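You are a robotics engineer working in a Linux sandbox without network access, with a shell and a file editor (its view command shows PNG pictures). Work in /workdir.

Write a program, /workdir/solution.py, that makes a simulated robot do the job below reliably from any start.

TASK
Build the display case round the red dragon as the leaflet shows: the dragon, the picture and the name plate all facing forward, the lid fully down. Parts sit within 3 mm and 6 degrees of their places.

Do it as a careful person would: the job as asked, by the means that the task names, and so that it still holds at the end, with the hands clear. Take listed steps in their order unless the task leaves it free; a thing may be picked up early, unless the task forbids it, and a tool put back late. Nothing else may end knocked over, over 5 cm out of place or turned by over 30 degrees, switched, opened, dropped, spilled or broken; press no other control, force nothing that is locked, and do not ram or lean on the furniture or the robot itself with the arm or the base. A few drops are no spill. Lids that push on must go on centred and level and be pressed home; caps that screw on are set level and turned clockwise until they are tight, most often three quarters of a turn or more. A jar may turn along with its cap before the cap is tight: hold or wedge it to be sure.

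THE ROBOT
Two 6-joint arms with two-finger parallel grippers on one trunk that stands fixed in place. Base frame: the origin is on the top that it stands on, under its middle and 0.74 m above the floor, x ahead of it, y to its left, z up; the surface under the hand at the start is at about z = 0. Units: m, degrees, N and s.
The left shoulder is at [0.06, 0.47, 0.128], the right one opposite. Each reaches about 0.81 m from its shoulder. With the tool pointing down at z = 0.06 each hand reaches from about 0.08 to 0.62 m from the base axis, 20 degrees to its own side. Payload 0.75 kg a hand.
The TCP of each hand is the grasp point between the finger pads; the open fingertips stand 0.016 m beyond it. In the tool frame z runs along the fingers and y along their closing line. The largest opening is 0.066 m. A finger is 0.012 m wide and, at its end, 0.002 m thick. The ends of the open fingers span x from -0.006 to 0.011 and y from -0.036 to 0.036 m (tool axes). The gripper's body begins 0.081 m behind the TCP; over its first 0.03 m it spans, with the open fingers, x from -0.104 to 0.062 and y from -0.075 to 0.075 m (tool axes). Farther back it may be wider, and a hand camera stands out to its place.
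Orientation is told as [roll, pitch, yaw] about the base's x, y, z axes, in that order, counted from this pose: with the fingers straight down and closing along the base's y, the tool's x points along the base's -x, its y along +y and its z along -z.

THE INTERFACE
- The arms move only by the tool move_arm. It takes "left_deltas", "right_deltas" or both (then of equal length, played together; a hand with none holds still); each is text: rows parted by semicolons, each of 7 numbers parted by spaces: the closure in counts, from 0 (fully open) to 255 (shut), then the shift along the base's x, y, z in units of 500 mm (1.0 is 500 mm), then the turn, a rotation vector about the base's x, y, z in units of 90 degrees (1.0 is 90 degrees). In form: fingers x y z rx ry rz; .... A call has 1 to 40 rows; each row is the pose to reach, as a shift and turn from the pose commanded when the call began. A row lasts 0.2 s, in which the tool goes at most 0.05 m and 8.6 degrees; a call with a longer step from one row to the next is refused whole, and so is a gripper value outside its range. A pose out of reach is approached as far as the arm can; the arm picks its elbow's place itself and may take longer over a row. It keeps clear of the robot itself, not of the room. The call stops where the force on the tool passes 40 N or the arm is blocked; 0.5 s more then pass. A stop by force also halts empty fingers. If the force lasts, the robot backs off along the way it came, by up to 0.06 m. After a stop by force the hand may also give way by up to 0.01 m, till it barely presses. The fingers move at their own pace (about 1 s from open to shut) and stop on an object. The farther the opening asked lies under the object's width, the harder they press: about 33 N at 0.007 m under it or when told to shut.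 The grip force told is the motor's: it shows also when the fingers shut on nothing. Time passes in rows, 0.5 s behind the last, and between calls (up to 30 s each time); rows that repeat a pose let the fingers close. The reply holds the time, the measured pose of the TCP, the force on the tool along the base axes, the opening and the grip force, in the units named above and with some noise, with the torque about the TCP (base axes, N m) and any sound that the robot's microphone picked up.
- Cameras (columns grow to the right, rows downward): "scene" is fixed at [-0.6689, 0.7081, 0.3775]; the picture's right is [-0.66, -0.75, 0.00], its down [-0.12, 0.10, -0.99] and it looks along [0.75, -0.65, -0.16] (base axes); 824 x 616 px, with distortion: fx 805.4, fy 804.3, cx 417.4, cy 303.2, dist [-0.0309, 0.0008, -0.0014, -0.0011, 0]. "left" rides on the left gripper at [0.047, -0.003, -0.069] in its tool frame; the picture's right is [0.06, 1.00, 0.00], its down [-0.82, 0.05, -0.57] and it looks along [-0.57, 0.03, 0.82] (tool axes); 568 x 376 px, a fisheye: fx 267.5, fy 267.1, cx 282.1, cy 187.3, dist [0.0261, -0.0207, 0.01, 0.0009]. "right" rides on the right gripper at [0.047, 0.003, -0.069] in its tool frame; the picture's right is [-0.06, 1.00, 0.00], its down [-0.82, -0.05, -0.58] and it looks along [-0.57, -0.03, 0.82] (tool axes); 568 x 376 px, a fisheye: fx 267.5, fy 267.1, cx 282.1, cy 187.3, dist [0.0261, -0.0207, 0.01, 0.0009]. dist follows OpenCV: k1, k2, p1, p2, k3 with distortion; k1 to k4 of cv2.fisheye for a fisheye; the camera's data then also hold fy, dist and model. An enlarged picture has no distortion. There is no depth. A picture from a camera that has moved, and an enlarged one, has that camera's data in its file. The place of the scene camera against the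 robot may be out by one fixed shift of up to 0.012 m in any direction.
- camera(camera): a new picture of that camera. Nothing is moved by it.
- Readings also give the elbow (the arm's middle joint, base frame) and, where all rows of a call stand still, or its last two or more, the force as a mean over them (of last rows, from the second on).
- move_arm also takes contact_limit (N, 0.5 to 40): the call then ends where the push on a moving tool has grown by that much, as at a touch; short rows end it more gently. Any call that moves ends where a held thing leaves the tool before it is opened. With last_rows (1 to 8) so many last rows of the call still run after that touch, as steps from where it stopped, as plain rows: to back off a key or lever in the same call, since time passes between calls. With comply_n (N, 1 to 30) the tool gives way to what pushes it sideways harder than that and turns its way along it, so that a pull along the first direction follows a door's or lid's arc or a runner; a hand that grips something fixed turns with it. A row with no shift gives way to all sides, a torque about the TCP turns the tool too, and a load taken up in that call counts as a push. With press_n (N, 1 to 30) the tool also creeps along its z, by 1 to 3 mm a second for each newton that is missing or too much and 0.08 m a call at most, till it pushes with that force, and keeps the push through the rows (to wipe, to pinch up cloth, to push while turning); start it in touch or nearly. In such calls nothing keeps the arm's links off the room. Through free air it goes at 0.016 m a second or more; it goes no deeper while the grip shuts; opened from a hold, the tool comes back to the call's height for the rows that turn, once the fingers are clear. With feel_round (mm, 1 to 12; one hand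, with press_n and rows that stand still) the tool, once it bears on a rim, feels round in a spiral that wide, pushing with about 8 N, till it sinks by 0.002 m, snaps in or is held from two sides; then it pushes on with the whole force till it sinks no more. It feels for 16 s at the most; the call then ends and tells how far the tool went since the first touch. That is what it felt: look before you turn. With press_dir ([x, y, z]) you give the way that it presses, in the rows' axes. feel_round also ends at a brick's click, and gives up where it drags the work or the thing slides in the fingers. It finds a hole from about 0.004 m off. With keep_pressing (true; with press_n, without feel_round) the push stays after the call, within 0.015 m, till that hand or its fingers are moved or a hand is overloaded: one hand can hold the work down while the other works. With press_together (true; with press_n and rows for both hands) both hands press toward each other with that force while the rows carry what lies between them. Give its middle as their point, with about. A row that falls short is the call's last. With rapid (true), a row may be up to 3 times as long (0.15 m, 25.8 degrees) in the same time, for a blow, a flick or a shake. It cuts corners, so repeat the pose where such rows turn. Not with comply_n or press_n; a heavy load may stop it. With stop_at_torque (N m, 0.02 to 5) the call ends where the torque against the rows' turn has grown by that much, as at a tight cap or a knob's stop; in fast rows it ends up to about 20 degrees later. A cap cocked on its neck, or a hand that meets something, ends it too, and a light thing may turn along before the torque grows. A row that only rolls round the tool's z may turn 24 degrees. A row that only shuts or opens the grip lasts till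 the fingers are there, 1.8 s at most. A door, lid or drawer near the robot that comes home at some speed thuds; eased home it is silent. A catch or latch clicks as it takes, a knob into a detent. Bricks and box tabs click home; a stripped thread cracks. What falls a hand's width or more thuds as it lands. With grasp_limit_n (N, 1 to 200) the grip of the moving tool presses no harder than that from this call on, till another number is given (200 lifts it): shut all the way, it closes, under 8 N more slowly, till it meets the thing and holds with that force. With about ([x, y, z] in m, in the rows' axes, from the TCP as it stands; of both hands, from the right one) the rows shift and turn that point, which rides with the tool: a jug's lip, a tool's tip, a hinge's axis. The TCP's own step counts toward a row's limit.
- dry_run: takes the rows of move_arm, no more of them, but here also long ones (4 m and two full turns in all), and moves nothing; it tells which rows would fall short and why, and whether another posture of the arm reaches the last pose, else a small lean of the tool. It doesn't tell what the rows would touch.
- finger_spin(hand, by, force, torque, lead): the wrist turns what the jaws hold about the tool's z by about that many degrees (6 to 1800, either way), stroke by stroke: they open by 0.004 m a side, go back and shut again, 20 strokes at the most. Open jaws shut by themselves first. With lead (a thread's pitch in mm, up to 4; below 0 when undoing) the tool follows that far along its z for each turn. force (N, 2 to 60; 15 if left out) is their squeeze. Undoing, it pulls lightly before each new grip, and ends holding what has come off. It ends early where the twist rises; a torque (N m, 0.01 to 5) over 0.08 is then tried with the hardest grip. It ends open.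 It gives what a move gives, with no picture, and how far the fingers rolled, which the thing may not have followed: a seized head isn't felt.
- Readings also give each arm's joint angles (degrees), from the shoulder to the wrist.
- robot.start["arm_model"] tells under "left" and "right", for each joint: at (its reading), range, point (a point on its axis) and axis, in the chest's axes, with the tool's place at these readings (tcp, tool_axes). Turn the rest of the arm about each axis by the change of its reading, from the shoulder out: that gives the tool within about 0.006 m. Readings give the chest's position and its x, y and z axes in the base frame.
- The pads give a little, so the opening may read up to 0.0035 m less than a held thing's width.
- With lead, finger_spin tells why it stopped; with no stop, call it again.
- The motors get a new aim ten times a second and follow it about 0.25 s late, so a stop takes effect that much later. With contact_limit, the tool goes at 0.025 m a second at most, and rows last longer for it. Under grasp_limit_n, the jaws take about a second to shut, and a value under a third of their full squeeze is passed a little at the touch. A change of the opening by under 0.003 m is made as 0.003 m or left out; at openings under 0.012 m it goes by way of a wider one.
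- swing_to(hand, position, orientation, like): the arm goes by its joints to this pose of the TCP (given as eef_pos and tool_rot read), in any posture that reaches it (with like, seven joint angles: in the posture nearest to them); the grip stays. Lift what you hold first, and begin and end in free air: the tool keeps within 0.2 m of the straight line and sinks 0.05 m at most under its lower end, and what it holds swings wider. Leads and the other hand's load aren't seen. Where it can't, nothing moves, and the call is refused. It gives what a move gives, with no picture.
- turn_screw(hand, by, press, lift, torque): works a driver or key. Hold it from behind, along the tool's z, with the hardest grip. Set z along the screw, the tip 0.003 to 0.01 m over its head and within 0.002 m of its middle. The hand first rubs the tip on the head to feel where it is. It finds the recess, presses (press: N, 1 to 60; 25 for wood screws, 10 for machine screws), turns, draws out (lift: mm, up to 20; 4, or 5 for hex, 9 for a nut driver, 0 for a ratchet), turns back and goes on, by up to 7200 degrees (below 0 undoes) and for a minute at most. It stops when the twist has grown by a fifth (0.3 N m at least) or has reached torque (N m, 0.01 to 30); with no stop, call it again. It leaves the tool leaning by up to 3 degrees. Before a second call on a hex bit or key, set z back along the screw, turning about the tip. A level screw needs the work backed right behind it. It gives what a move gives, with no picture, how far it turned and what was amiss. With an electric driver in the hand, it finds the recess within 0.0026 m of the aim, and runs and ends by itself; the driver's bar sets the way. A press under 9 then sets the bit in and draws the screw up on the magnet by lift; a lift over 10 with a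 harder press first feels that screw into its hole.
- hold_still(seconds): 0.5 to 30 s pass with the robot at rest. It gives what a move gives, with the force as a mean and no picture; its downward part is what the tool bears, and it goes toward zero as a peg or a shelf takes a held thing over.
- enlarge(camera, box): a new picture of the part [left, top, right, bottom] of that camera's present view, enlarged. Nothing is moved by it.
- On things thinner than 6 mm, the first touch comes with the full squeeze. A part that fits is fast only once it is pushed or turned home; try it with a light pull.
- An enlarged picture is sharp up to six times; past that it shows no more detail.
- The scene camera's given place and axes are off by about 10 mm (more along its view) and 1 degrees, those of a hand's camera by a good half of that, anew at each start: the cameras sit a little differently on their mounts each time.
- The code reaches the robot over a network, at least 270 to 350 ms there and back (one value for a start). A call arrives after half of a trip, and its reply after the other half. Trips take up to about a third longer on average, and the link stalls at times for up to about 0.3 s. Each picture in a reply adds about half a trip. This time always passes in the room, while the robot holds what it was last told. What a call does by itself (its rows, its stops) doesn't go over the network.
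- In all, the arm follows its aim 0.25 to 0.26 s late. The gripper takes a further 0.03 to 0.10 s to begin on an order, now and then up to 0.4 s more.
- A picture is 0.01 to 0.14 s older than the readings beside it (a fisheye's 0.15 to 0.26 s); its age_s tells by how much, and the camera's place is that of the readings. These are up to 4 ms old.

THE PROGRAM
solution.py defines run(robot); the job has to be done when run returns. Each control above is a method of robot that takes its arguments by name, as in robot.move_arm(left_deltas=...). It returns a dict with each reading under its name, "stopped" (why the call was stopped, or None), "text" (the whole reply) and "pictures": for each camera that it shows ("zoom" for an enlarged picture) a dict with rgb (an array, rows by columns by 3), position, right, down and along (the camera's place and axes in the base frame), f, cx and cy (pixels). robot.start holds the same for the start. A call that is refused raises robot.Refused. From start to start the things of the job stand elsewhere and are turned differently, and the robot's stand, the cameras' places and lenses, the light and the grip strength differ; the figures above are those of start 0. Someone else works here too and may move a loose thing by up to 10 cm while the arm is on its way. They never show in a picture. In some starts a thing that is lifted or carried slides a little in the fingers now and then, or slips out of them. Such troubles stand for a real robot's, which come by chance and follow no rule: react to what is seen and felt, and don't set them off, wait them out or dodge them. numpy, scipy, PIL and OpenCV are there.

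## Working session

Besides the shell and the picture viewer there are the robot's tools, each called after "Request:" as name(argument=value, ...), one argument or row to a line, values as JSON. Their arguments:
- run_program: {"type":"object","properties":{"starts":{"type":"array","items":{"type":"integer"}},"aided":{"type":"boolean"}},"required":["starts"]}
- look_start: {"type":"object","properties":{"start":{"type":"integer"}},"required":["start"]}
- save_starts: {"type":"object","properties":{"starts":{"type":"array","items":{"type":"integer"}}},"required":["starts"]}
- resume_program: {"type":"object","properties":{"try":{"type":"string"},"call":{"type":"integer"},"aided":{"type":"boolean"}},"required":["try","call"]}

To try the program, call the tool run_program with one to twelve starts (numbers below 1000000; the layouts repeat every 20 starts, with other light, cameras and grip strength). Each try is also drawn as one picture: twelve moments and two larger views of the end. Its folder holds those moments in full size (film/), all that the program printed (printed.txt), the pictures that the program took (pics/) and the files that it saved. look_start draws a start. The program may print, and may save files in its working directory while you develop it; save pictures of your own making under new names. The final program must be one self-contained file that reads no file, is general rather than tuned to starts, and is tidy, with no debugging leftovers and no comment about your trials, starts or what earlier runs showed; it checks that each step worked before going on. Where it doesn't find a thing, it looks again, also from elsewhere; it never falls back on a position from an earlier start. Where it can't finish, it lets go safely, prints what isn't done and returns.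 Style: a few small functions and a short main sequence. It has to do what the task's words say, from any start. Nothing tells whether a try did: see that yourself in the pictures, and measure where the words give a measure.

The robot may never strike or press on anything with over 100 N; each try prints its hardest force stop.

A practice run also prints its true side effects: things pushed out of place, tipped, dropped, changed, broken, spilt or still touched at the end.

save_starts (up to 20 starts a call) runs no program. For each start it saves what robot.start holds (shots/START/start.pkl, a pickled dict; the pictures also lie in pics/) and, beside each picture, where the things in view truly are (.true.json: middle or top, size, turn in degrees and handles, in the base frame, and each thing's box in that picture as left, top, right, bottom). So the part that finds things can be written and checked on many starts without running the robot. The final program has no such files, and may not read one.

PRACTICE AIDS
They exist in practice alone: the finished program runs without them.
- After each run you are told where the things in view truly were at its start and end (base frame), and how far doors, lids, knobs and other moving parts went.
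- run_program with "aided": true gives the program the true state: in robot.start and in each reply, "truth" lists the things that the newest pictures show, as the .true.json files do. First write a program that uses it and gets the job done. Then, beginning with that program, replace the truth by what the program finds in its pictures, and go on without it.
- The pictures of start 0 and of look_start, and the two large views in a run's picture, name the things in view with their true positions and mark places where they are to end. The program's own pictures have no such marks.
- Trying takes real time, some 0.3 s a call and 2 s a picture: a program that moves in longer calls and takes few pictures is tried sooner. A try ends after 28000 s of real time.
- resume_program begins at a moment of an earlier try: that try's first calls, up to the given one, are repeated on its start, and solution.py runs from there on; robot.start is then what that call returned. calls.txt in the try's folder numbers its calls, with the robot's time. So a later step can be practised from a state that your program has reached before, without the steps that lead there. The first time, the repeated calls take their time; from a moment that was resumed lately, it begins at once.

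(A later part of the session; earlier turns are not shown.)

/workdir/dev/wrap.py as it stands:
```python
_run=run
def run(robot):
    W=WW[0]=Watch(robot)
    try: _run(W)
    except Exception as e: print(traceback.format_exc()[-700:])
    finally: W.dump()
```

```bash
cd /workdir && cat src/a_head.py src/b_world.py src/c_view.py src/d_fit.py
```

```text
"""Build the display case round the red dragon.

The hand cameras locate themselves on the cutting mat's grid, which calibrates each arm as it works.
Poses are 4x4 matrices in the mat's frame: origin on the table under the mat's middle, x away from
the robot, z up. Every part's own frame is upright and faces -x once the part is in its place.
"""
import contextlib
import itertools

import cv2
import numpy as np
from numpy.linalg import inv, norm
from scipy import ndimage, sparse
from scipy.sparse import csgraph
from scipy.spatial import ConvexHull
from scipy.spatial.transform import Rotation

MM = 0.001
DEG = np.pi / 180


class Failed(Exception):
    """A step didn't work."""


# ---------------------------------------------------------------- poses

def rigid(shift=(0, 0, 0), turn=(0, 0, 0)):
    """Poses from shifts and rotation vectors."""
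    shift, turn = np.broadcast_arrays(np.asarray(shift, float), np.asarray(turn, float))
    pose = np.zeros(shift.shape[:-1] + (4, 4))
    pose[..., :3, :3] = Rotation.from_rotvec(turn.reshape(-1, 3).copy()).as_matrix().reshape(turn.shape + (3,))
    pose[..., :3, 3] = shift
    pose[..., 3, 3] = 1
    return pose


def turned(axes, *degrees):
    """A turn about the named axes, the leftmost outermost."""
    return rigid(turn=Rotation.from_euler(axes.upper(), [degrees], degrees=True).as_rotvec()[0])


def raised(pose, height):
    return rigid((0, 0, height)) @ pose


def offset(pose, origin):
    """Shift and rotation vector that lead from origin to pose."""
    turn = pose[..., :3, :3] @ np.swapaxes(origin[..., :3, :3], -1, -2)
    vector = Rotation.from_matrix(turn.reshape(-1, 3, 3)).as_rotvec().reshape(turn.shape[:-1])
    return np.concatenate([pose[..., :3, 3] - origin[..., :3, 3], vector], -1)


def nudged(pose, step):
    """The pose after a shift and a turn about its own origin."""
    step = np.asarray(step, float)
    moved = rigid(turn=step[..., 3:]) @ pose
    moved[..., :3, 3] = pose[..., :3, 3] + step[..., :3]
    return moved


def carry(pose, points):
    """Points given in a pose's frame, seen from outside it."""
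    return points @ np.swapaxes(pose[..., :3, :3], -1, -2) + pose[..., None, :3, 3]


def unit(vectors):
    return vectors / np.maximum(norm(vectors, axis=-1, keepdims=True), 1e-12)


def tilt(pose):
    """Angle between a pose's z axis and straight up."""
    return np.arccos(np.clip(pose[..., 2, 2], -1, 1))


# ---------------------------------------------------------------- the kit and the robot's bulk

MAT_HALF, MAT_TOP = np.array([140, 290]) * MM, 8 * MM
GRID, BOLD_LINE = 10 * MM, np.array([29.85, 29.77]) * MM
DECK, POST_TOP, CASE_X, GROOVE = 38 * MM, 138 * MM, 10 * MM, 49.5 * MM
DOWN = turned('y', 180)


def block(low, high, frame=np.eye(4), rounding=0):
    """An obstacle: a box between two corners (mm), grown by a rounding."""
    low, high = np.array(low) * MM, np.array(high) * MM
    return inv(frame @ rigid((low + high) / 2)), (high - low) / 2, rounding * MM


GROUND = [block((-2000, -2000, -100), (2000, 2000, 0)), block((-140, -290, -9), (140, 290, 8))]
LEAFLET = block((0, -300, -20), (150, 300, 310), rigid((0.155, 0, 0)) @ turned('y', 25))
RACKS = [block((-99, 150, 0), (99, 220, 32)), block((-80, -245, 0), (-60, -205, 14))]
PANE_RACKS = rigid([(x * MM, 185 * MM, MAT_TOP) for x in (90, 30, -30, -90)]) @ turned('y', -1)
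LOOSE_THINGS = block((-2000, -2000, -200), (2000, 2000, 115))


def robot_blocks(base):
    """The robot's mast and the feet of its arms."""
    mast = base @ rigid((0.008, 0, 0.09)) @ turned('y', -18.3)
    foot = [block((-17, -42, 0), (17, 42, 62), base @ turned('z', angle)) for angle in (0, 45, 90, 135)]
    arms = [block((-130, y, 0), (60, y, 30), base, 100) for y in (-470, 470)]
    return foot + arms + [block((0, 0, 0), (0, 0, 800), mast, 18), block((0, 0, 0), (0, 0, 75), base, 34)]


def hand_balls(gap):
    """Balls (x, y, z, radius) that fill the gripper, in the tool's frame."""
    balls = [(50, 0, -78, 16), (30, 0, -88, 8), (-90, 0, -118, 29), (-55, 0, -122, 24), (-12, 0, -115, 30),
             (0, 0, -150, 36), (0, 0, -195, 38)]
    balls += [(x, y, -88, 15) for x in (-11, 9) for y in range(-64, 65, 16)]
    for z, width, radius in ((14, 6, 2), (9, 8, 3), (2, 11, 4.5), (-7, 14, 6.5), (-17, 18, 8.5),
                             (-29, 22, 10), (-48, 29, 12), (-65, 23, 12)):
        balls += [(x * (width - radius), y * (gap / MM / 2 + radius), z, radius) for x in (-1, 1) for y in (-1, 1)]
    return np.array(balls) * MM


def clearance(poses, balls, blocks):
    """For each pose, the least distance from the balls that it carries to the blocks."""
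    centres = carry(poses, balls[:, :3]).reshape(-1, 3).T.astype(np.float32)
    least = np.full(centres.shape[1], np.inf, np.float32)
    for into, half, rounding in blocks:
        out = abs(np.float32(into[:3, :3]) @ centres + np.float32(into[:3, 3:])) - np.float32(half[:, None])
        least = np.minimum(least, np.sqrt((np.maximum(out, 0) ** 2).sum(0)) + np.minimum(out.max(0), 0) - rounding)
    return (least.reshape(*poses.shape[:-2], len(balls)) - balls[:, 3]).min(-1)


# ---------------------------------------------------------------- pictures

NEAR_VIEW, WIDE_VIEW = (142, 0, 426, 188), (71, 0, 497, 282)
COLOURS = {
    'dark': lambda r, g, b: [(4.2 - np.maximum(r, g)) / 2],
    'red': lambda r, g, b: [(r - g - 0.7 * (g - b) - 0.5) / 0.7],
    'white': lambda r, g, b: [(0.3 - r + b) / 0.3, (0.2 - g + r) / 0.4, (g - 4.2) / 0.8],
    'brass': lambda r, g, b: [(g - b - 0.8 * np.maximum(r - g, 0) - 0.48) / 0.6],
    'wood': lambda r, g, b: [(r - g - 0.03) / 0.4, (0.9 - r + g) / 0.3, (g - 2.8) / 0.5],
    'grey': lambda r, g, b: [(0.2 - abs(g - r)) / 0.3],
}


def camera_pose(picture):
    axes = np.array([picture['right'], picture['down'], picture['along']]).T
    return rigid(picture['position'], Rotation.from_matrix(axes).as_rotvec())


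class View:
    """An undistorted picture and the pose of its camera."""

    def __init__(self, picture, pose, hiders=()):
        self.hiders, self.likenesses = list(hiders), {}
        self.rgb = picture['rgb'].astype(np.float32)
        self.log = np.log(cv2.GaussianBlur(self.rgb, (0, 0), 1.0) + 6)
        self.focal, self.centre = picture['f'], np.array([picture['cx'], picture['cy']])
        self.pose = pose

    def project(self, points):
        local = (points - self.pose[:3, 3]) @ self.pose[:3, :3]
        return self.centre + self.focal * local[..., :2] / np.maximum(local[..., 2:], 5 * MM)

    def rays(self, pixels):
        """Lines of sight in the camera's frame."""
        flat = (pixels - self.centre) / self.focal
        return np.concatenate([flat, np.ones_like(flat[..., :1])], -1)

    def on_level(self, pixels, height):
        rays = self.rays(pixels) @ self.pose[:3, :3].T
        return self.pose[:3, 3] + rays * (height - self.pose[2, 3]) / np.minimum(rays[..., 2:], -1e-3)

    def shows(self, pixels, border=2):
        return ((pixels >= border) & (pixels < np.array(self.rgb.shape[1::-1]) - 1 - border)).all(-1)

    def likeness(self, colour):
        """How much each pixel looks like a colour, from 0 to 1."""
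        if colour not in self.likenesses:
            margins = COLOURS[colour](*np.moveaxis(self.log, -1, 0))
            self.likenesses[colour] = np.clip(0.5 + np.min(margins, axis=0), 0, 1)
        return self.likenesses[colour]

    def teal(self):
        red, green, blue = np.moveaxis(self.log, -1, 0)
        return (green - red > 0.18) & (blue - red > 0.1) & (abs(blue - green) < 0.3)


def sample(image, pixels):
    """Interpolated values at a 2-D array of pixels."""
    return cv2.remap(image, pixels.astype(np.float32), None, cv2.INTER_LINEAR, borderMode=cv2.BORDER_REPLICATE)


def grid_marks(view):
    """Points on the mat's lines: their rays, the mat axis that each one fixes, and their contrast."""
    mat = cv2.morphologyEx(view.teal().astype(np.uint8), cv2.MORPH_CLOSE, np.ones((5, 5)))
    mat = cv2.erode(mat, np.ones((9, 9)), borderValue=0) > 0
    if mat.sum() < 4000:
        raise Failed('the mat is not in view')
    grey = cv2.GaussianBlur(np.log(view.rgb @ np.float32([0.5, 0.35, 0.15]) + 10), (0, 0), 1.3)
    gy, gx = np.gradient(grey)
    (gxy, gxx), gyy = np.gradient(gx), np.gradient(gy, axis=0)
    spread = np.hypot((gxx - gyy) / 2, gxy)
    ridge = np.maximum(spread - (gxx + gyy) / 2, 1e-6)
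    angle = np.arctan2(*(cv2.GaussianBlur(part * ridge, (0, 0), 2) for part in (-2 * gxy, gyy - gxx))) / 2
    across = np.stack([np.cos(angle), np.sin(angle)], -1)
    crest = (gx * across[..., 0] + gy * across[..., 1]) / ridge
    found = mat & (abs(crest) < 0.55) & (ridge > 1.5 * np.median(spread[mat])) & (spread > 0.3 * ridge)
    pixels = np.argwhere(found)[:, ::-1] + crest[found, None] * across[found]
    spots = view.on_level(pixels, MAT_TOP)
    run = abs(view.on_level(pixels + across[found] @ [[0, 1], [-1, 0]], MAT_TOP) - spots)[:, :2]
    good = (run.min(1) < 0.45 * run.max(1)) & (unit(spots - view.pose[:3, 3])[:, 2] < -0.4)
    axis = run.argmin(1)[good]
    if np.bincount(axis, minlength=2).min() < 100:
        raise Failed('too few of the mat\'s lines are in view')
    return view.rays(pixels[good]), axis, ridge[found][good]


def search_grid(guess, rays, axis, weight, doubt):
    """The camera pose near the guess, up to whole squares, that makes the marks most periodic."""
    height = guess[2, 3] - MAT_TOP
    scales = height + np.arange(-0.2 * doubt, 0.2 * doubt, 1.5 * MM)
    shears = np.arange(-1.5 * doubt * height, 1.5 * doubt * height, 1.5 * MM)
    groups = [group[::len(group) // 500 + 1] for group in (np.flatnonzero(axis == k) for k in (0, 1))]
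    best, pose = 0, guess
    for lean in itertools.product(np.arange(-doubt, doubt + 1e-6, 1.25 * DEG), repeat=2):
        leaning, waves = nudged(guess, (0, 0, 0, *lean, 0)), []
        for k, group in enumerate(groups):
            sight = rays[group] @ leaning[:3, :3].T
            phase = 2j * np.pi / GRID * sight[:, :2] / sight[:, 2:]
            share = weight[group] / weight[group].sum()
            waves.append(np.exp(np.outer(scales, phase[:, k])) * share
                         @ np.exp(np.outer(phase[:, 1 - k], shears * (2 * k - 1))))
        power = abs(waves[0]) + abs(waves[1])
        if power.max() > best:
            best, (i, j) = power.max(), np.unravel_index(power.argmax(), power.shape)
            pose = rigid(turn=(0, 0, np.arctan2(shears[j], scales[i]))) @ leaning
            pose[:2, 3] = np.angle([wave[i, j] for wave in waves]) * GRID / (2 * np.pi)
            pose[2, 3] = np.hypot(scales[i], shears[j]) + MAT_TOP
    return pose


def locate_camera(view, doubt):
    """The camera's pose from the mat's grid, and the root of its information matrix."""
    rays, axis, contrast = grid_marks(view)
    weight = np.minimum(contrast / np.percentile(contrast, 80), 1) ** 2
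    pose = search_grid(view.pose, rays, axis, weight, doubt)
    for scale in np.array([2, 2, 1.5, 1, 1, 0.7, 0.5, 0.4, 0.3, 0.3]) * MM:
        sight, height = rays @ pose[:3, :3].T, pose[2, 3] - MAT_TOP
        slope = -sight[np.arange(len(axis)), axis] / sight[:, 2]
        place = (pose[axis, 3] + height * slope) / GRID
        miss = (place - place.round()) * GRID
        by_shift = np.eye(3)[axis] + np.outer(slope, (0, 0, 1))
        jacobian = np.hstack([by_shift, np.cross(sight, by_shift) * -height / sight[:, 2:]])
        weighted = jacobian.T * weight * unit(sight)[:, 2] ** 2 / (1 + (miss / scale) ** 2) ** 2
        pose = nudged(pose, -np.linalg.solve(weighted @ jacobian, weighted @ miss))
    on_line = abs(miss) < 0.8 * MM
    for k in (0, 1):
        mine = on_line & (axis == k)
        line = place[mine].round().astype(int) % 5
        boldness = np.bincount(line, contrast[mine], 5) / (np.bincount(line, minlength=5) + 5)
        if weight[mine].sum() < 0.7 * weight[axis == k].sum() or boldness.max() < 1.2 * np.sort(boldness)[-2]:
            raise Failed('the mat\'s grid is unclear')
        pose[k, 3] += BOLD_LINE[k] - GRID * boldness.argmax()
        pose[k, 3] += 5 * GRID * np.round((view.pose[k, 3] - pose[k, 3]) / (5 * GRID))
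    return pose, np.linalg.cholesky(weighted @ jacobian).T / (2 * MM)


def mat_middle(view):
    """Where the mat's outline best covers the teal in a view."""
    cell = 4 * MM
    x, y = np.meshgrid(np.arange(-0.5, 0.5, cell), np.arange(-0.8, 0.8, cell), indexing='ij')
    spots = np.stack([x + view.pose[0, 3], y + view.pose[1, 3], np.full_like(x, MAT_TOP)], -1)
    pixels = view.project(spots)
    table = (view.log[..., 0] - view.log[..., 2] > 0.15) & (view.rgb[..., 0] > 90)
    votes = sample(view.teal() - np.float32(0.5) * table, pixels) * view.shows(pixels)
    cover = ndimage.uniform_filter(votes, (2 * MAT_HALF / cell).round().astype(int), mode='constant')
    if cover.max() < 0.1:
        raise Failed('the mat is not in view')
    return spots.reshape(-1, 3)[cover.argmax()] * (1, 1, 0)


# ---------------------------------------------------------------- fitting shapes to pictures

class Shape:
    """Convex solids, each a colour and its corners (mm), with marks along their edges."""

    def __init__(self, solids, spacing, tolerance=0.25):
        self.colours, self.tolerance = [colour for colour, _ in solids], tolerance * MM
        self.hulls = [ConvexHull(np.array(corners) * MM) for _, corners in solids]
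        marks, owners = [], []
        for index, hull in enumerate(self.hulls):
            for (face, k), other in np.ndenumerate(hull.neighbors):
                normals = hull.equations[[face, other], :3]
                if other > face and normals[0] @ normals[1] < 0.9995:
                    start, end = hull.points[np.delete(hull.simplices[face], k)]
                    count = int(norm(end - start) / (spacing * MM)) + 1
                    marks += [(start + (end - start) * (i + 0.5) / count, end - start, *normals) for i in range(count)]
                    owners += [index] * count
        self.marks, self.owners = np.swapaxes(marks, 0, 1), np.array(owners)
        faceted = np.array([len(hull.vertices) < 70 for hull in self.hulls])[owners]
        self.creases = faceted & ((self.marks[2] * self.marks[3]).sum(-1) < 0.75)

    def hides(self, eye, points):
        """Which points lie behind the shape as seen from the eye, all in the shape's frame."""
        hidden = np.zeros(len(points), bool)
        for hull in self.hulls:
            at_eye, at_points = (spot @ hull.equations[:, :3].T + hull.equations[:, 3] + 1e-5 for spot in (eye, points))
            cross = at_eye / (at_eye - at_points + 1e-12)
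            enters = at_eye > at_points
            hidden |= np.where(enters, cross, 0).max(1) < np.where(enters, 1, cross).min(1)
        return hidden

    def edges(self, view, pose, creases, hiders):
        """The visible marks: their places, the directions across their edges (outward), their solids."""
        points, tangents, *normals = self.marks
        eye = view.pose[None, :3, 3]
        local_eye = carry(inv(pose), eye)[0]
        sight = unit(points - local_eye)
        facing = -(normals * sight).sum(-1)
        seen = facing[0] * facing[1] < 0
        if creases:
            seen |= (facing.min(0) > 0.1) & self.creases
        seen = np.flatnonzero(seen & view.shows(view.project(carry(pose, points)), 4))
        for shape, place in [(self, pose), *hiders]:
            seen = seen[~shape.hides(carry(inv(place), eye)[0], carry(inv(place) @ pose, points[seen]))]
        across = unit(np.cross(sight[seen], tangents[seen]))
        across *= np.sign(((normals[0] + normals[1])[seen] * across).sum(-1, keepdims=True))
        return carry(pose, points[seen]), across @ pose[:3, :3].T, self.owners[seen]


def edge_candidates(view, shape, pose, reach, hiders):
    """For each visible mark: how a small move shifts it, and the offsets and strengths of nearby edges.

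    A wide search looks for where the solid's colour ends, a close one for any change of colour.
    """
    close = reach < 1.3 * MM
    points, across, owners = shape.edges(view, pose, close, hiders + view.hiders)
    if not len(points):
        return np.zeros((0, 6)), np.zeros((0, 3)), np.zeros((0, 3))
    pixels = view.project(points)
    along = unit(view.project(points + 1e-4 * np.cross(across, points - view.pose[:3, 3])) - pixels)
    normal = (view.project(points + 1e-5 * across) - pixels) / 1e-5
    normal -= along * (along * normal).sum(1, keepdims=True)
    density = norm(normal, axis=1, keepdims=True)
    steps = np.arange(-int(reach * np.median(density)) - 4, int(reach * np.median(density)) + 5)
    lines = pixels[:, None] + steps[:, None] * unit(normal)[:, None]
    if close:
        profile = sum(sample(view.rgb, lines + side * along[:, None]) for side in (-3, -1.5, 0, 1.5, 3)) / 5
        slope = norm(ndimage.gaussian_filter1d(profile, 0.9, 1, 1, mode='nearest'), axis=-1)
        slope /= 0.1 * profile.mean((1, 2))[:, None] + 2
    else:
        profiles = {colour: sample(view.likeness(colour), lines) for colour in set(shape.colours)}
        profile = np.array([profiles[shape.colours[owner]][k] for k, owner in enumerate(owners)])
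        slope = -ndimage.gaussian_filter1d(profile, 2, 1, 1, mode='nearest') / 0.08
    before, middle, after = slope[:, :-2], slope[:, 1:-1], slope[:, 2:]
    strength = np.maximum(middle, 0) ** 2 * (middle > before) * (middle >= after)
    place = steps[1:-1] + np.clip((after - before) / np.maximum(4 * middle - 2 * before - 2 * after, 1e-6), -1, 1)
    best = np.argsort(-strength, axis=1)[:, :3]
    place, strength = (np.take_along_axis(values, best, 1) for values in (place, strength))
    return np.hstack([across, np.cross(points - pose[:3, 3], across)]), place / density, strength / (1 + strength)


def fit(shape, guess, views, reaches, doubt, hiders=()):
    """The pose near the guess at which the shape's edges match the views, and the share that do.

    Reaches (mm) are the search widths, round by round; doubt is the guess's covariance.
    """
    pose, stiffness = guess, inv(doubt)
    for reach in np.array(reaches) * MM:
        found = [edge_candidates(view, shape, pose, reach, list(hiders)) for view in views]
        slopes, places, strengths = (np.vstack(values) for values in zip(*found))
        step, away = np.zeros(6), offset(pose, guess)
        for width in reach * np.array([0.6, 0.45, 0.35, 0.25, 0.2, 0.2]):
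            weights = strengths * np.exp(-0.5 * ((places - (slopes @ step)[:, None]) / width) ** 2)
            weights /= weights.sum(1, keepdims=True) + 0.2
            pull = stiffness * (2 * width) ** 2
            step = np.linalg.solve(slopes.T * weights.sum(1) @ slopes + pull,
                                   slopes.T @ (weights * places).sum(1) - pull @ away)
        pose = nudged(pose, step)
    misses = (places - (slopes @ step)[:, None]) / shape.tolerance
    hits = (np.minimum(3 * strengths, 1) * np.exp(-0.5 * misses ** 2)).max(1)
    return pose, hits.sum() / (len(hits) + 8)


def best_fit(shape, guesses, *rest):
    return max((fit(shape, guess, *rest) for guess in guesses), key=lambda found: found[1])


def spread(shift, turn, frame=np.eye(4)):
    """A pose's covariance from its doubts (mm, degrees) along a frame's axes."""
    scales = np.r_[np.broadcast_to(shift, 3) * MM, np.broadcast_to(turn, 3) * DEG]
    root = np.kron(np.eye(2), frame[:3, :3]) * scales
    return root @ root.T


def cuboid(xs, ys, zs):
    return np.array(list(itertools.product(xs, ys, zs)))


def lathe(profile, sides=16):
    """Corners of a solid of revolution with this profile of (radius, height)."""
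    angles = np.arange(sides) * 2 * np.pi / sides
    return np.array([(radius * np.sin(a), radius * np.cos(a), z) for radius, z in profile for a in angles])


def egg(middle, radii):
    return lathe([(np.sin(a), np.cos(a)) for a in np.linspace(0, np.pi, 9)], 10) * radii + middle


def finger_pair(solids, gap):
    return Shape([('dark', np.add(corners, (0, gap / MM / 2, 0)) * (1, side, 1))
                  for corners in solids for side in (1, -1)], 1 if len(solids) == 1 else 50)


FINGERTIP = [[(x, y, 15.5) for x in (8.4, -1.5) for y in (-0.1, 2)] + [(15.2, 16.2, -18), (-21.5, 5.45, -40)]]
FINGER_BULK = [[(x, y, 16.3) for x in (9.2, -2.3) for y in (-0.7, 3)]
               + [(x, y, -30) for x in (18.5, -19) for y in (3.8, 22.5)],
               [(x, y, -15) for x in (15, -12) for y in (3, 16)]
               + [(x, y, z) for x in (22, -30) for y, z in ((4, -35), (36, -28), (44, -45), (5, -70), (44, -70))]]
```

```bash
cd /workdir && cat src/f_plan.py src/g_parts.py src/h_find.py
```

```text
# ---------------------------------------------------------------- getting about

class Bench:
    """Both hands and what is known of the plinth and the parts."""

    def __init__(self, robot, plinth, parts):
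        self.hands, self.plinth, self.parts = [Hand(robot, 'left'), Hand(robot, 'right')], plinth, parts

    def known(self, *without):
        return [thing for thing in (self.plinth, *self.parts) if thing.pose is not None and thing not in without]

    def ground(self):
        return GROUND + ([] if self.plinth.pose is None else [block(*self.plinth.box, self.plinth.pose)])

    def blocks(self, hand, without=None):
        """What stands on the ground."""
        return sum((thing.blocks() for thing in self.known(without)), [LEAFLET, *RACKS, *robot_blocks(hand.model.base)])

    def hiders(self, *without):
        return [(thing.shape, thing.pose) for thing in self.known(*without) if thing.colour]

    def other(self, hand):
        return self.hands[hand is self.hands[0]]


def detours(hand, start, goal, level):
    """A lattice of poses round the joints' straight way: along it, toward the shoulder and upward."""
    spine = hand.model.tool(np.array([start] + hand.between(start, hand.model.angles(goal), 20 * MM)))
    if level:
        ups = unit(np.linspace(spine[0, 2, :3], spine[-1, 2, :3], len(spine)))
        ups = np.einsum('nij,nj->ni', spine[:, :3, :3], ups)
        turn = unit(np.cross(ups, (0, 0, 1))) * np.arccos(np.clip(ups[:, 2:], -1, 1))
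        spine = nudged(spine, np.hstack([0 * turn, turn]))
    inward = unit((hand.shoulder - spine[:, :3, 3]) * (1, 1, 0))[:, None, None]
    shifts = inward * np.arange(-3, 9)[:, None, None] + np.outer(np.arange(-1, 11), (0, 0, 1))
    return rigid(20 * MM * shifts) @ spine[:, None, None], (0, 3, 1), (len(spine) - 1, 3, 1)


def cheapest_way(angles, toll, first, last):
    """The joint angles along the cheapest way through a lattice with a toll on each node, if any."""
    nodes = np.pad(np.arange(toll.size).reshape(toll.shape), 1, 'edge')
    onward = np.lib.stride_tricks.sliding_window_view(nodes, (3, 3, 3)).ravel()
    here, onward = np.unique([np.arange(toll.size).repeat(27), onward], axis=1)
    first, last = (np.ravel_multi_index(node, toll.shape) for node in (first, last))
    angles, toll = angles.reshape(-1, 6), toll.ravel()
    length = norm(angles[onward] - angles[here], axis=1) + 1e-4
    price = length * (toll[here] + toll[onward])
    usable = np.isfinite(price) & (length < 30 * DEG)
    graph = sparse.csr_matrix((price[usable], (here[usable], onward[usable])), (toll.size, toll.size))
    before, way = csgraph.dijkstra(graph, indices=first, return_predecessors=True)[1], [last]
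    while before[way[-1]] >= 0:
        way.append(before[way[-1]])
    return angles[way[::-1]] if way[-1] == first else None


def free_way(bench, hand, start, goal, balls, load=None):
    """Joint angles that bring a hand's balls from start to a pose without touching anything, if any."""
    blocks = bench.ground() + bench.blocks(hand, load)
    poses, first, last = detours(hand, start, goal, load is not None)
    ends = np.array([poses[first], poses[last]])
    end_room = clearance(ends, balls, blocks)

    def spare(poses, margin):
        away = norm(poses[..., None, :2, 3] - ends[:, :2, 3], axis=-1)
        room = clearance(poses, balls, blocks)
        return np.where(room > np.minimum((end_room - 3 * MM + 0.1 * away).min(-1), margin), room, -np.inf)

    angles = hand.model.angles(poses)
    reachable = hand.chain.slack(angles) > -2 * DEG
    reachable[first] = True
    toll, poses = np.full(reachable.shape, np.inf), poses[reachable]
    low = np.clip(-clearance(poses, balls, [LOOSE_THINGS]) / (30 * MM), 0, 2)
    toll[reachable] = 1 + low + (np.minimum(spare(poses, 8 * MM) - 30 * MM, 0) / (7 * MM)) ** 2
    way = cheapest_way(angles, toll, first, last)
    if way is not None and np.isfinite(spare(hand.model.tool(np.linspace(way[:-1], way[1:], 4)), 4 * MM)).all():
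        return [step for a, b in zip(way, way[1:]) for step in hand.between(a, b, 38 * MM)]
    return None


def travel(bench, hand, goal):
    way = free_way(bench, hand, hand.angles, goal, hand.balls(), hand.load)
    if way is None:
        raise Failed(f'the {hand.side} arm has no free way')
    hand.play(way)


def park(bench, hand):
    """Move a hand out to its own side."""
    goal = hand.model.tool(np.radians([5, -22, 102, 0, 100, 5]))
    if norm(goal[:3, 3] - hand.pose[:3, 3]) > 30 * MM:
        travel(bench, hand, goal)


def find_fingers(hand, views):
    """Find the camera's true place on the gripper from the fingertips in its pictures."""
    for view in views:
        view.pose, view.hiders = np.eye(4), []
    guesses = inv(hand.told_eye) @ rigid([(-0.7 * z * MM, y * MM, z * MM) for y in (-4, 4) for z in (-9, 0, 9)])
    tool, match = best_fit(finger_pair(FINGERTIP, hand.gap), guesses, views,
                           (14, 8, 4, 2, 1.2, 0.8, 0.5, 0.4), spread(5, 0.6))
    if match < 0.5:
        raise Failed('the fingertips are unclear')
    hand.eye = inv(tool)


def calibrate(hand):
    """Tie a hand's fingers to its camera and its camera to the mat, from high above the table."""
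    inward = 1 if hand.side == 'right' else -1
    views = [hand.look(), hand.look(WIDE_VIEW)]
    for x, y in ((0.27, 0.17), (0.33, 0.2), (0.2, 0.15), (0.28, 0.32)):
        above = hand.chain.inverse(rigid((x, -inward * y, 0.26)) @ DOWN)
        hand.play(hand.between(hand.angles, above, 35 * MM))
        try:
            whole, near = hand.look((0, 0, *hand.lens['rgb'].shape[1::-1])), hand.look()
            views += [near, hand.look(WIDE_VIEW)]
            whole.pose, information = locate_camera(near, 8.75 * DEG)
            camera = rigid(-np.round(mat_middle(whole) / (5 * GRID)) * 5 * GRID) @ whole.pose
            find_fingers(hand, views)
        except Failed:
            continue
        hand.model.base = rigid((camera - hand.pose @ hand.eye)[:3, 3] * (1, 1, 0))
        hand.model.add(hand.angles, hand.eye, camera, information)
        return
    raise Failed(f'the {hand.side} camera could not be calibrated')


def view_from(bench, hand, point, distance, slant=0, bearing=None):
    """Put the hand's camera at about this distance from a point, off the vertical by slant (degrees)."""
    eye = hand.eye
    sight = unit(eye[:3, :3] @ (0, -0.62, 1))
    grid = np.array(list(itertools.product((1, 1.15, 1.35), (slant, slant + 12, abs(slant - 12), slant + 25),
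                                           range(0, 360, 20), range(0, 360, 20))), float)
    scale, lean, side, yaw = grid.T
    flat = np.stack([-np.sin(side * DEG), np.cos(side * DEG), 0 * side], -1)
    poses = rigid(point, flat * lean[:, None] * DEG) @ rigid(turn=np.outer(yaw * DEG, (0, 0, 1))) @ DOWN
    poses = poses @ rigid(-eye[:3, 3] - np.outer(distance * scale, sight))
    angles = hand.model.angles(poses)
    cost = 3 * scale + abs(lean - slant) / 15 + 0.4 * norm(angles - hand.angles, axis=1)
    if bearing is not None:
        cost += 3 * (1 - np.cos((side - bearing) * DEG))
    usable = np.flatnonzero(hand.chain.slack(angles) > 2 * DEG)
    usable = usable[clearance(poses[usable], hand.balls(), [LOOSE_THINGS]) > -15 * MM]
    usable = usable[clearance(poses[usable], hand.balls(), bench.blocks(hand)) > 20 * MM]
    for k in usable[np.argsort(cost[usable])][:60:6]:
        way = free_way(bench, hand, hand.angles, poses[k], hand.balls())
        if way is not None:
            hand.play(way)
            return hand.fix()
    raise Failed(f'the {hand.side} camera cannot look there')


# ---------------------------------------------------------------- the parts

TIP = np.array([3.45, 0, 15]) * MM
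SIGHT = unit(TIP - (0.047, 0, -0.069))


def pinches(width, point, azimuths, leans, cost=0, depth=0):
    """Grips with the fingertips this deep past a point (mm), leaning about their closing line."""
    return [(rigid(np.multiply(point, MM)) @ turned('zyz', azimuth, lean, flip) @ DOWN @ rigid((0, 0, depth * MM) - TIP),
             width * MM, cost + abs(lean) / 25) for azimuth in azimuths for lean in leans for flip in (0, 180)]


def rings(*radii):
    """Shifts (mm) to try at a seat's mouth, from its middle outward."""
    return [(0, 0)] * 3 + [(radius * np.cos(angle), radius * np.sin(angle))
                           for k, radius in enumerate(radii) for angle in (np.array([0, 180, 90, 270]) + 45 * k) * DEG]


class Plinth:
    name, colour, mark, box = 'plinth', 'red', (10, 0, 36), ((-82, -64, 8), (74, 64, 38))
    posts = [((3.5 + x, y - 6.5, 38), (16.5 + x, y + 6.5, 138)) for x in (-49, 49) for y in (-49, 49)]
    shape = Shape([('grey', cuboid(*np.transpose(box))), ('red', lathe([(21.4, 38), (21.4, 38.02)], 48) + (10, 0, 0)),
                   ('dark', cuboid((-69.8, -62.2), (-28.3, 28.3), (38, 38.02)))]
                  + [('brass', cuboid(*np.transpose(post))) for post in posts], 3, 0.4)
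    stances = [turned('z', yaw) for yaw in range(-60, 61, 8)]
    pose, distance = np.eye(4), 0.26

    def blocks(self):
        return [block(*post, self.pose) for post in self.posts]


class Part:
    """A piece of the kit.

    It is found by its colour, whose middle lies at its mark, and by its shape in one of its stances.
    It has grips, rests on which it can be set down, and places on the plinth, into which it goes by its seat.
    """
    pose, views, view, distance = None, [], NEAR_VIEW, 0.2
    rests, stand, tries, search = [np.eye(4)], 0, 10, rings(0.4, 0.6, 0.9, 1.3)

    def blocks(self):
        return [block(*self.box, self.pose)]

    def balls(self, pose):
        low, high = np.array(self.box) * MM
        radius = (high - low).min() / 2
        centres = cuboid(*(np.unique(np.linspace(a + radius, b - radius, int((b - a) / (15 * MM)) + 2).round(6))
                           for a, b in zip(low, high)))
        return np.c_[carry(pose, centres), np.full(len(centres), radius)]

    def sits_on(self, plinth):
        misses = offset(self.pose, plinth.pose @ self.places)
        return ((norm(misses[:, :3], axis=1) < 1.8 * MM) & (norm(misses[:, 3:], axis=1) < 4 * DEG)).any()


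class Dragon(Part):
    name, colour, mark, box = 'dragon', 'red', (-1.5, 0, 35), ((-22, -23, 0), (23, 23, 81))
    shape = Shape([('dark', lathe([(20.2, 0), (20.9, 0.7), (20.9, 3.2)])), ('red', egg((2.1, 0, 24.1), (16.6, 13.2, 18.6))),
                   ('red', egg((-10, 0, 66), (12.1, 7.7, 6.5))), ('red', lathe([(6.1, 33), (6.1, 60.5)], 6) - (5.9, 0, 0))]
                  + [('white', solid * (1, side, 1)) for side in (1, -1) for solid in (
                      egg((8.7, 14.3, 48.4), (2.3, 7.8, 16.6)),
                      np.vstack([lathe([(1.4, 0)], 6) + end for end in ((-3.6, 3.2, 70.5), (0.9, 5.4, 79.6))]))], 1.5)
    stances = [turned('zyz', yaw, *lying) for yaw in range(0, 360, 30)
               for lying in ((0, 0), (97, 0), (97, 90), (97, 180), (97, 270))]
    grips = (pinches(12, (-7, 0, 48), [0], range(-100, 1, 5))
             + pinches(30, (2, 0, 24), range(0, 360, 20), range(50, 131, 20), 2, 4))
    seat = 4 * MM
    places = [rigid((CASE_X, 0, DECK - seat))]


class Plate(Part):
    name, colour, mark, box = 'name plate', 'brass', (0, 0, 12), ((-3.5, -28, 0), (3.5, 28, 24))
    shape = Shape([('brass', cuboid((-3.45, 3.45), (-28.15, 28.15), (0.2, 23.8)))], 1.2)
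    stances = [turned('zy', yaw, lean) for yaw in range(0, 180, 20) for lean in (-45, 0, 45, 90)]
    grips = (sum((pinches(7, (0, y, 12), [90], range(-180, 180, 10), abs(y) / 12, 3) for y in (-16, -8, 0, 8, 16)), [])
             + sum((pinches(56, (0, 0, z), [0], range(-180, 180, 10), z / 4 - 2, 1) for z in (11.5, 14.5)), [])
             + [(rigid((0, 0, 12 * MM)) @ turned('x', 90) @ pose, width, 6) for pose, width, _ in
                pinches(24, (0, 0, 0), [0], range(-180, 180, 15), 0, 1)])
    # The camera should see a face of the held plate.
    grips = [(pose, width, cost + 4 * (abs(pose[0, :3] @ SIGHT) < 0.3)) for pose, width, cost in grips]
    rests = [np.eye(4)] + [rigid((0, 0, 3.5 * MM)) @ turned('y', lean) for lean in (-90, 90)]
    seat = 7 * MM
    places = [rigid((-66 * MM, 0, DECK - seat))]


class Lid(Part):
    name, colour, mark, box = 'lid', 'brass', (0, 0, 31), ((-62, -62, 0), (62, 62, 15))
    shape = Shape([('wood', np.vstack([cuboid((-half, half), (-half, half), [z]) for half, z in ((62, 0), (62, 12), (59, 15))])),
                   ('brass', lathe([(11, 21), (11, 31), (9, 33)]))], 2.5)
    stances = [turned('z', yaw) for yaw in range(0, 90, 15)]
    grips = pinches(22, (0, 0, 24), range(0, 360, 15), range(0, 51, 10), 0, 5)
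    seat, view, search = 8 * MM, WIDE_VIEW, rings(0.8, 1.3, 2)
    places = rigid((CASE_X, 0, POST_TOP - seat), np.outer(range(4), (0, 0, 90 * DEG)))


class Pane(Part):
    colour, box = None, ((-1.5, -47.5, 0), (1.5, 47.5, 99))
    shape = Shape([(colour, cuboid(*np.transpose(box)))], 50)
    grips = sum((pinches(3, (0, y, 99 - depth), [90], range(-55, 56, 5), abs(y) / 12 + abs(depth - 30) / 10)
                 for y in (-24, -12, 0, 12, 24) for depth in (22, 30, 38)), [])
    rests, stand, tries, seat = [], 24 * MM, 4, POST_TOP - DECK
    search = [(x, y) for x in (0, 0.8, -0.8) for y in (0, 0.9, -0.9, 1.8, -1.8, 0.3, -0.4, 3, -3)]

    def __init__(self, name, side, rack):
        self.name, self.pose = name, rack
        groove = rigid((CASE_X, 0, DECK)) @ turned('z', side) @ rigid((GROOVE, 0, 0))
        self.places = [groove] if side == 0 else [groove, groove @ turned('z', 180)]


def kit():
    """The parts in the leaflet's order."""
    panes = map(Pane, ('backdrop', 'left pane', 'front pane', 'right pane'), (0, 90, 180, -90), PANE_RACKS)
    return [Dragon(), Plate(), *panes, Lid()]


# ---------------------------------------------------------------- finding the parts

LOOKOUTS = np.array([(-70, -200), (-130, 0), (20, -330), (-180, -300), (-140, 170), (20, 0), (20, 300)]) * MM
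CLOSE, FINE, GOOD_MATCH = (1.2, 1.2, 0.7, 0.5, 0.4), (3, 2, 1.2, 0.7, 0.5, 0.4), 0.36
FLAT = spread((3, 3, 0.01), (0.01, 0.01, 3))


def bearing(vector):
    return np.arctan2(vector[1], vector[0]) / DEG


def hand_near(bench, spot):
    """The hand on a spot's side, with the other one out of its way."""
    hand = min(bench.hands, key=lambda hand: norm(hand.shoulder - spot) + 0.2 * norm(hand.pose[:3, 3] - spot))
    park(bench, bench.other(hand))
    return hand


def patches(bench, part, view, near):
    """Spots, level with a point and the nearest first, that show the part's colour and no known thing."""
    mask = cv2.morphologyEx((view.likeness(part.colour) > 0.5).astype(np.uint8), cv2.MORPH_OPEN, np.ones((3, 3)))
    _, _, stats, middles = cv2.connectedComponentsWithStats(mask)
    spots, eye = view.on_level(middles[1:], near[2]), view.pose[:3, 3]
    sizes = np.sqrt(stats[1:, cv2.CC_STAT_AREA]) * ((spots - eye) @ view.pose[:3, 2]) / view.focal
    spots = spots[(sizes > 9 * MM) & (sizes < 70 * MM) & (unit(eye - spots)[:, 2] > 0.6)]
    known = sum((thing.blocks() for thing in bench.known(part) if thing.colour), [LEAFLET])
    spots = [spot for spot in spots if clearance(np.eye(4), np.linspace((*spot, 0), (*eye, 0), 60), known) > 2 * MM]
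    return sorted(spots, key=lambda spot: norm(spot - near))


def recognise(part, views, spots, hiders):
    """The pose and match of a part whose colour shows at these spots in two views."""
    if part.pose is not None:
        fits = [fit(part.shape, part.pose, views, reaches, spread(4, 6), hiders) for reaches in (CLOSE, FINE)]
        pose, match = max(fits, key=lambda found: found[1])
        if match > GOOD_MATCH + 0.08:
            return pose, match
    sights = [unit(spot - view.pose[:3, 3]) for view, spot in zip(views, spots)]
    across = [1.002 * np.eye(3) - np.outer(sight, sight) for sight in sights]
    mark = np.linalg.solve(sum(across), sum(matrix @ spot for matrix, spot in zip(across, spots)))
    guesses = rigid(mark) @ part.stances @ rigid(np.multiply(part.mark, -MM))
    rough = sorted((fit(part.shape, guess, views, (10, 5), spread(10, 15), hiders) for guess in guesses),
                   key=lambda found: -found[1])
    return best_fit(part.shape, [pose for pose, _ in rough[:6]], views, (5, *FINE), spread(10, 15), hiders)


def level_out(part, hiders):
    """Let a part stand flat on the table or the mat if the pictures agree."""
    for level in (0, MAT_TOP):
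        if tilt(part.pose) < 4 * DEG and abs(part.pose[2, 3] - level) < 3 * MM:
            flat = rigid((*part.pose[:2, 3], level)) @ turned('z', bearing(part.pose[:3, 0]))
            flat, match = fit(part.shape, flat, part.views, CLOSE, FLAT, hiders)
            if match > 0.85 * fit(part.shape, part.pose, part.views, CLOSE, FLAT, hiders)[1]:
                part.pose = flat


def shows_lettering(view, pose):
    """Whether the plate's front bears strokes in its upper half and none in its lower."""
    strokes = []
    for height in (15.7, 8.3):
        z, y = np.mgrid[height - 2:height + 2:0.2, -23:23:0.2] * MM
        band = sample(view.rgb, view.project(carry(pose, np.stack([np.full_like(y, -3.5 * MM), y, z], -1))))
        ripple = ndimage.gaussian_filter1d(np.sqrt(band.mean(0)), 3, 0, 2, mode='nearest', truncate=6)
        strokes.append(np.percentile(norm(ripple, axis=1), 65))
    return unit(pose[:3, 3] - view.pose[:3, 3]) @ pose[:3, 0] > 0.15 and strokes[0] > 2.5 * strokes[1]


def read_plate(bench, hand, plate, views):
    """Look at the plate's faces, and turn its pose so that the lettering is upright and in front."""
    middle = rigid((0, 0, 12 * MM))
    flips = [middle @ turned('zx', yaw, roll) @ inv(middle) for yaw in (0, 180) for roll in (0, 180)]
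    spot, front = (plate.pose @ middle)[:3, 3], -plate.pose[:3, 0]
    lying = abs(front[2]) > 0.7
    for slant, face in [(0, front)] if lying else itertools.product((30, 42), (front, -front)):
        view_from(bench, hand, spot, 0.2, slant, bearing(face))
        views.append(hand.look_at(spot, 55 * MM))
        plate.pose = fit(plate.shape, plate.pose, views, (5, *FINE), spread(5, 8), bench.hiders(plate))[0]
        for pose in plate.pose @ flips:
            if shows_lettering(views[-1], pose):
                plate.pose = pose
                return
    if not lying:
        raise Failed('the name plate shows no lettering')
    # Face down, it can be read only once it is stood up; a toppled plate's foot tends to be its higher edge.
    plate.pose = max(plate.pose @ flips, key=lambda pose: pose[2, 0] - pose[2, 2])


def inspect(bench, part, spot):
    """Look at a spot from two sides; if the part is there, note its pose."""
    hand, views, spots = hand_near(bench, spot), [], [spot]
    for side in (-60, 60):
        views.append(view_from(bench, hand, spots[-1], part.distance, 22, bearing(hand.shoulder - spot) + side))
        spots.append((patches(bench, part, views[-1], spots[-1]) + spots[-1:])[0])
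    pose, match = recognise(part, views, spots[1:], bench.hiders(part))
    if match < GOOD_MATCH:
        return False
    part.pose, part.views = pose, views
    if isinstance(part, Plate):
        read_plate(bench, hand, part, views)
    level_out(part, bench.hiders(part))
    return True


def likely_spots(bench, part):
    """Where the part was last, then wherever its colour shows from one lookout after another."""
    height = MAT_TOP + part.mark[2] * MM
    lookouts = list(LOOKOUTS)
    if part.pose is not None:
        yield carry(part.pose, np.multiply([part.mark], MM))[0]
        lookouts.insert(0, part.pose[:2, 3])
        part.pose = None
    for lookout in lookouts:
        spot = np.array([*lookout, height])
        with contextlib.suppress(Failed):
            hand = hand_near(bench, spot)
            view_from(bench, hand, spot, 0.28)
            yield from patches(bench, part, hand.look(WIDE_VIEW), spot)[:3]


def locate(bench, part):
    for spot in likely_spots(bench, part):
        with contextlib.suppress(Failed):
            if inspect(bench, part, spot):
                return
    raise Failed(f'the {part.name} was not found')


def shows_picture(view, pose):
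    """Whether a pane's front bears the backdrop's blue sky and orange sun."""
    sky, sun = (np.median(sample(view.log, view.project(carry(pose, cuboid([-1.5], ys, zs) * MM))[None])[0], 0)
                for ys, zs in ((range(-40, 41, 5), range(78, 96, 3)), (range(-25, -15), range(52, 62))))
    return sky[2] - sky[1] > 0.1 and (sun - sky) @ (1, 0, -1) > 1


def find_panes(bench):
    """Find the rack that holds the backdrop, and which way its picture faces; the others hold clear panes."""
    for slant, yaw, rack in itertools.product((25, 40), (0, 180), range(len(PANE_RACKS))):
        pose = PANE_RACKS[rack] @ turned('z', yaw)
        spot = raised(pose, 60 * MM)[:3, 3]
        with contextlib.suppress(Failed):
            if shows_picture(view_from(bench, hand_near(bench, spot), spot, 0.22, slant, 180 + yaw), pose):
                panes = [part for part in bench.parts if isinstance(part, Pane)]
                for pane, place in zip(panes, [pose, *np.delete(PANE_RACKS, rack, 0)]):
                    pane.pose = place
                return
    raise Failed('the backdrop was not found')


def follow_plinth(bench):
    """Locate the plinth anew; the parts that sit in it have moved with it."""
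    seated = [(part, inv(bench.plinth.pose) @ part.pose) for part in bench.parts if part.sits_on(bench.plinth)]
    locate(bench, bench.plinth)
    for part, place in seated:
        part.pose = bench.plinth.pose @ place
```

```bash
cd /workdir; cat dev/build.sh dev/lg dev/sub.py; ls; ls dev; ls -d */ ; ls tries 2>/dev/null | tail -12
```

```text
cd /workdir; cat src/*.py dev/watch.py dev/hooks.py dev/wrap.py > solution.py
sed 's/  */ /g; s/\. / /g; s/\.\]/]/g; s/\[ /[/g; s/check_hold/H/; s/look_again/L/' /workdir/runs/$1/log.txt
def sub(f,*pairs):
    s=open(f).read()
    for a,b in zip(pairs[::2],pairs[1::2]):
        assert a in s,(f,a)
        s=s.replace(a,b)
    open(f,'w').write(s)
def span(f,a,b,new):
    s=open(f).read();i=s.index(a);j=s.index(b,i) if b else len(s);open(f,'w').write(s[:i]+new+s[j:])
dev
pics
runs
shots
solution.py
src
start0
base0.py
build.sh
collect.py
dragon_ba.py
exp1.py
exp2.py
exp3.py
exp4.py
fingers_ba.py
fingers_prep.py
held.py
hooks.py
lg
lib.py
lid_ba.py
mock.py
pecks.py
pk2.py
pk3.py
prep.py
recog_proto.py
shapes.py
show.py
sub.py
tile.py
tr.py
vt.py
watch.py
wrap.py
dev/
pics/
runs/
shots/
src/
start0/
```

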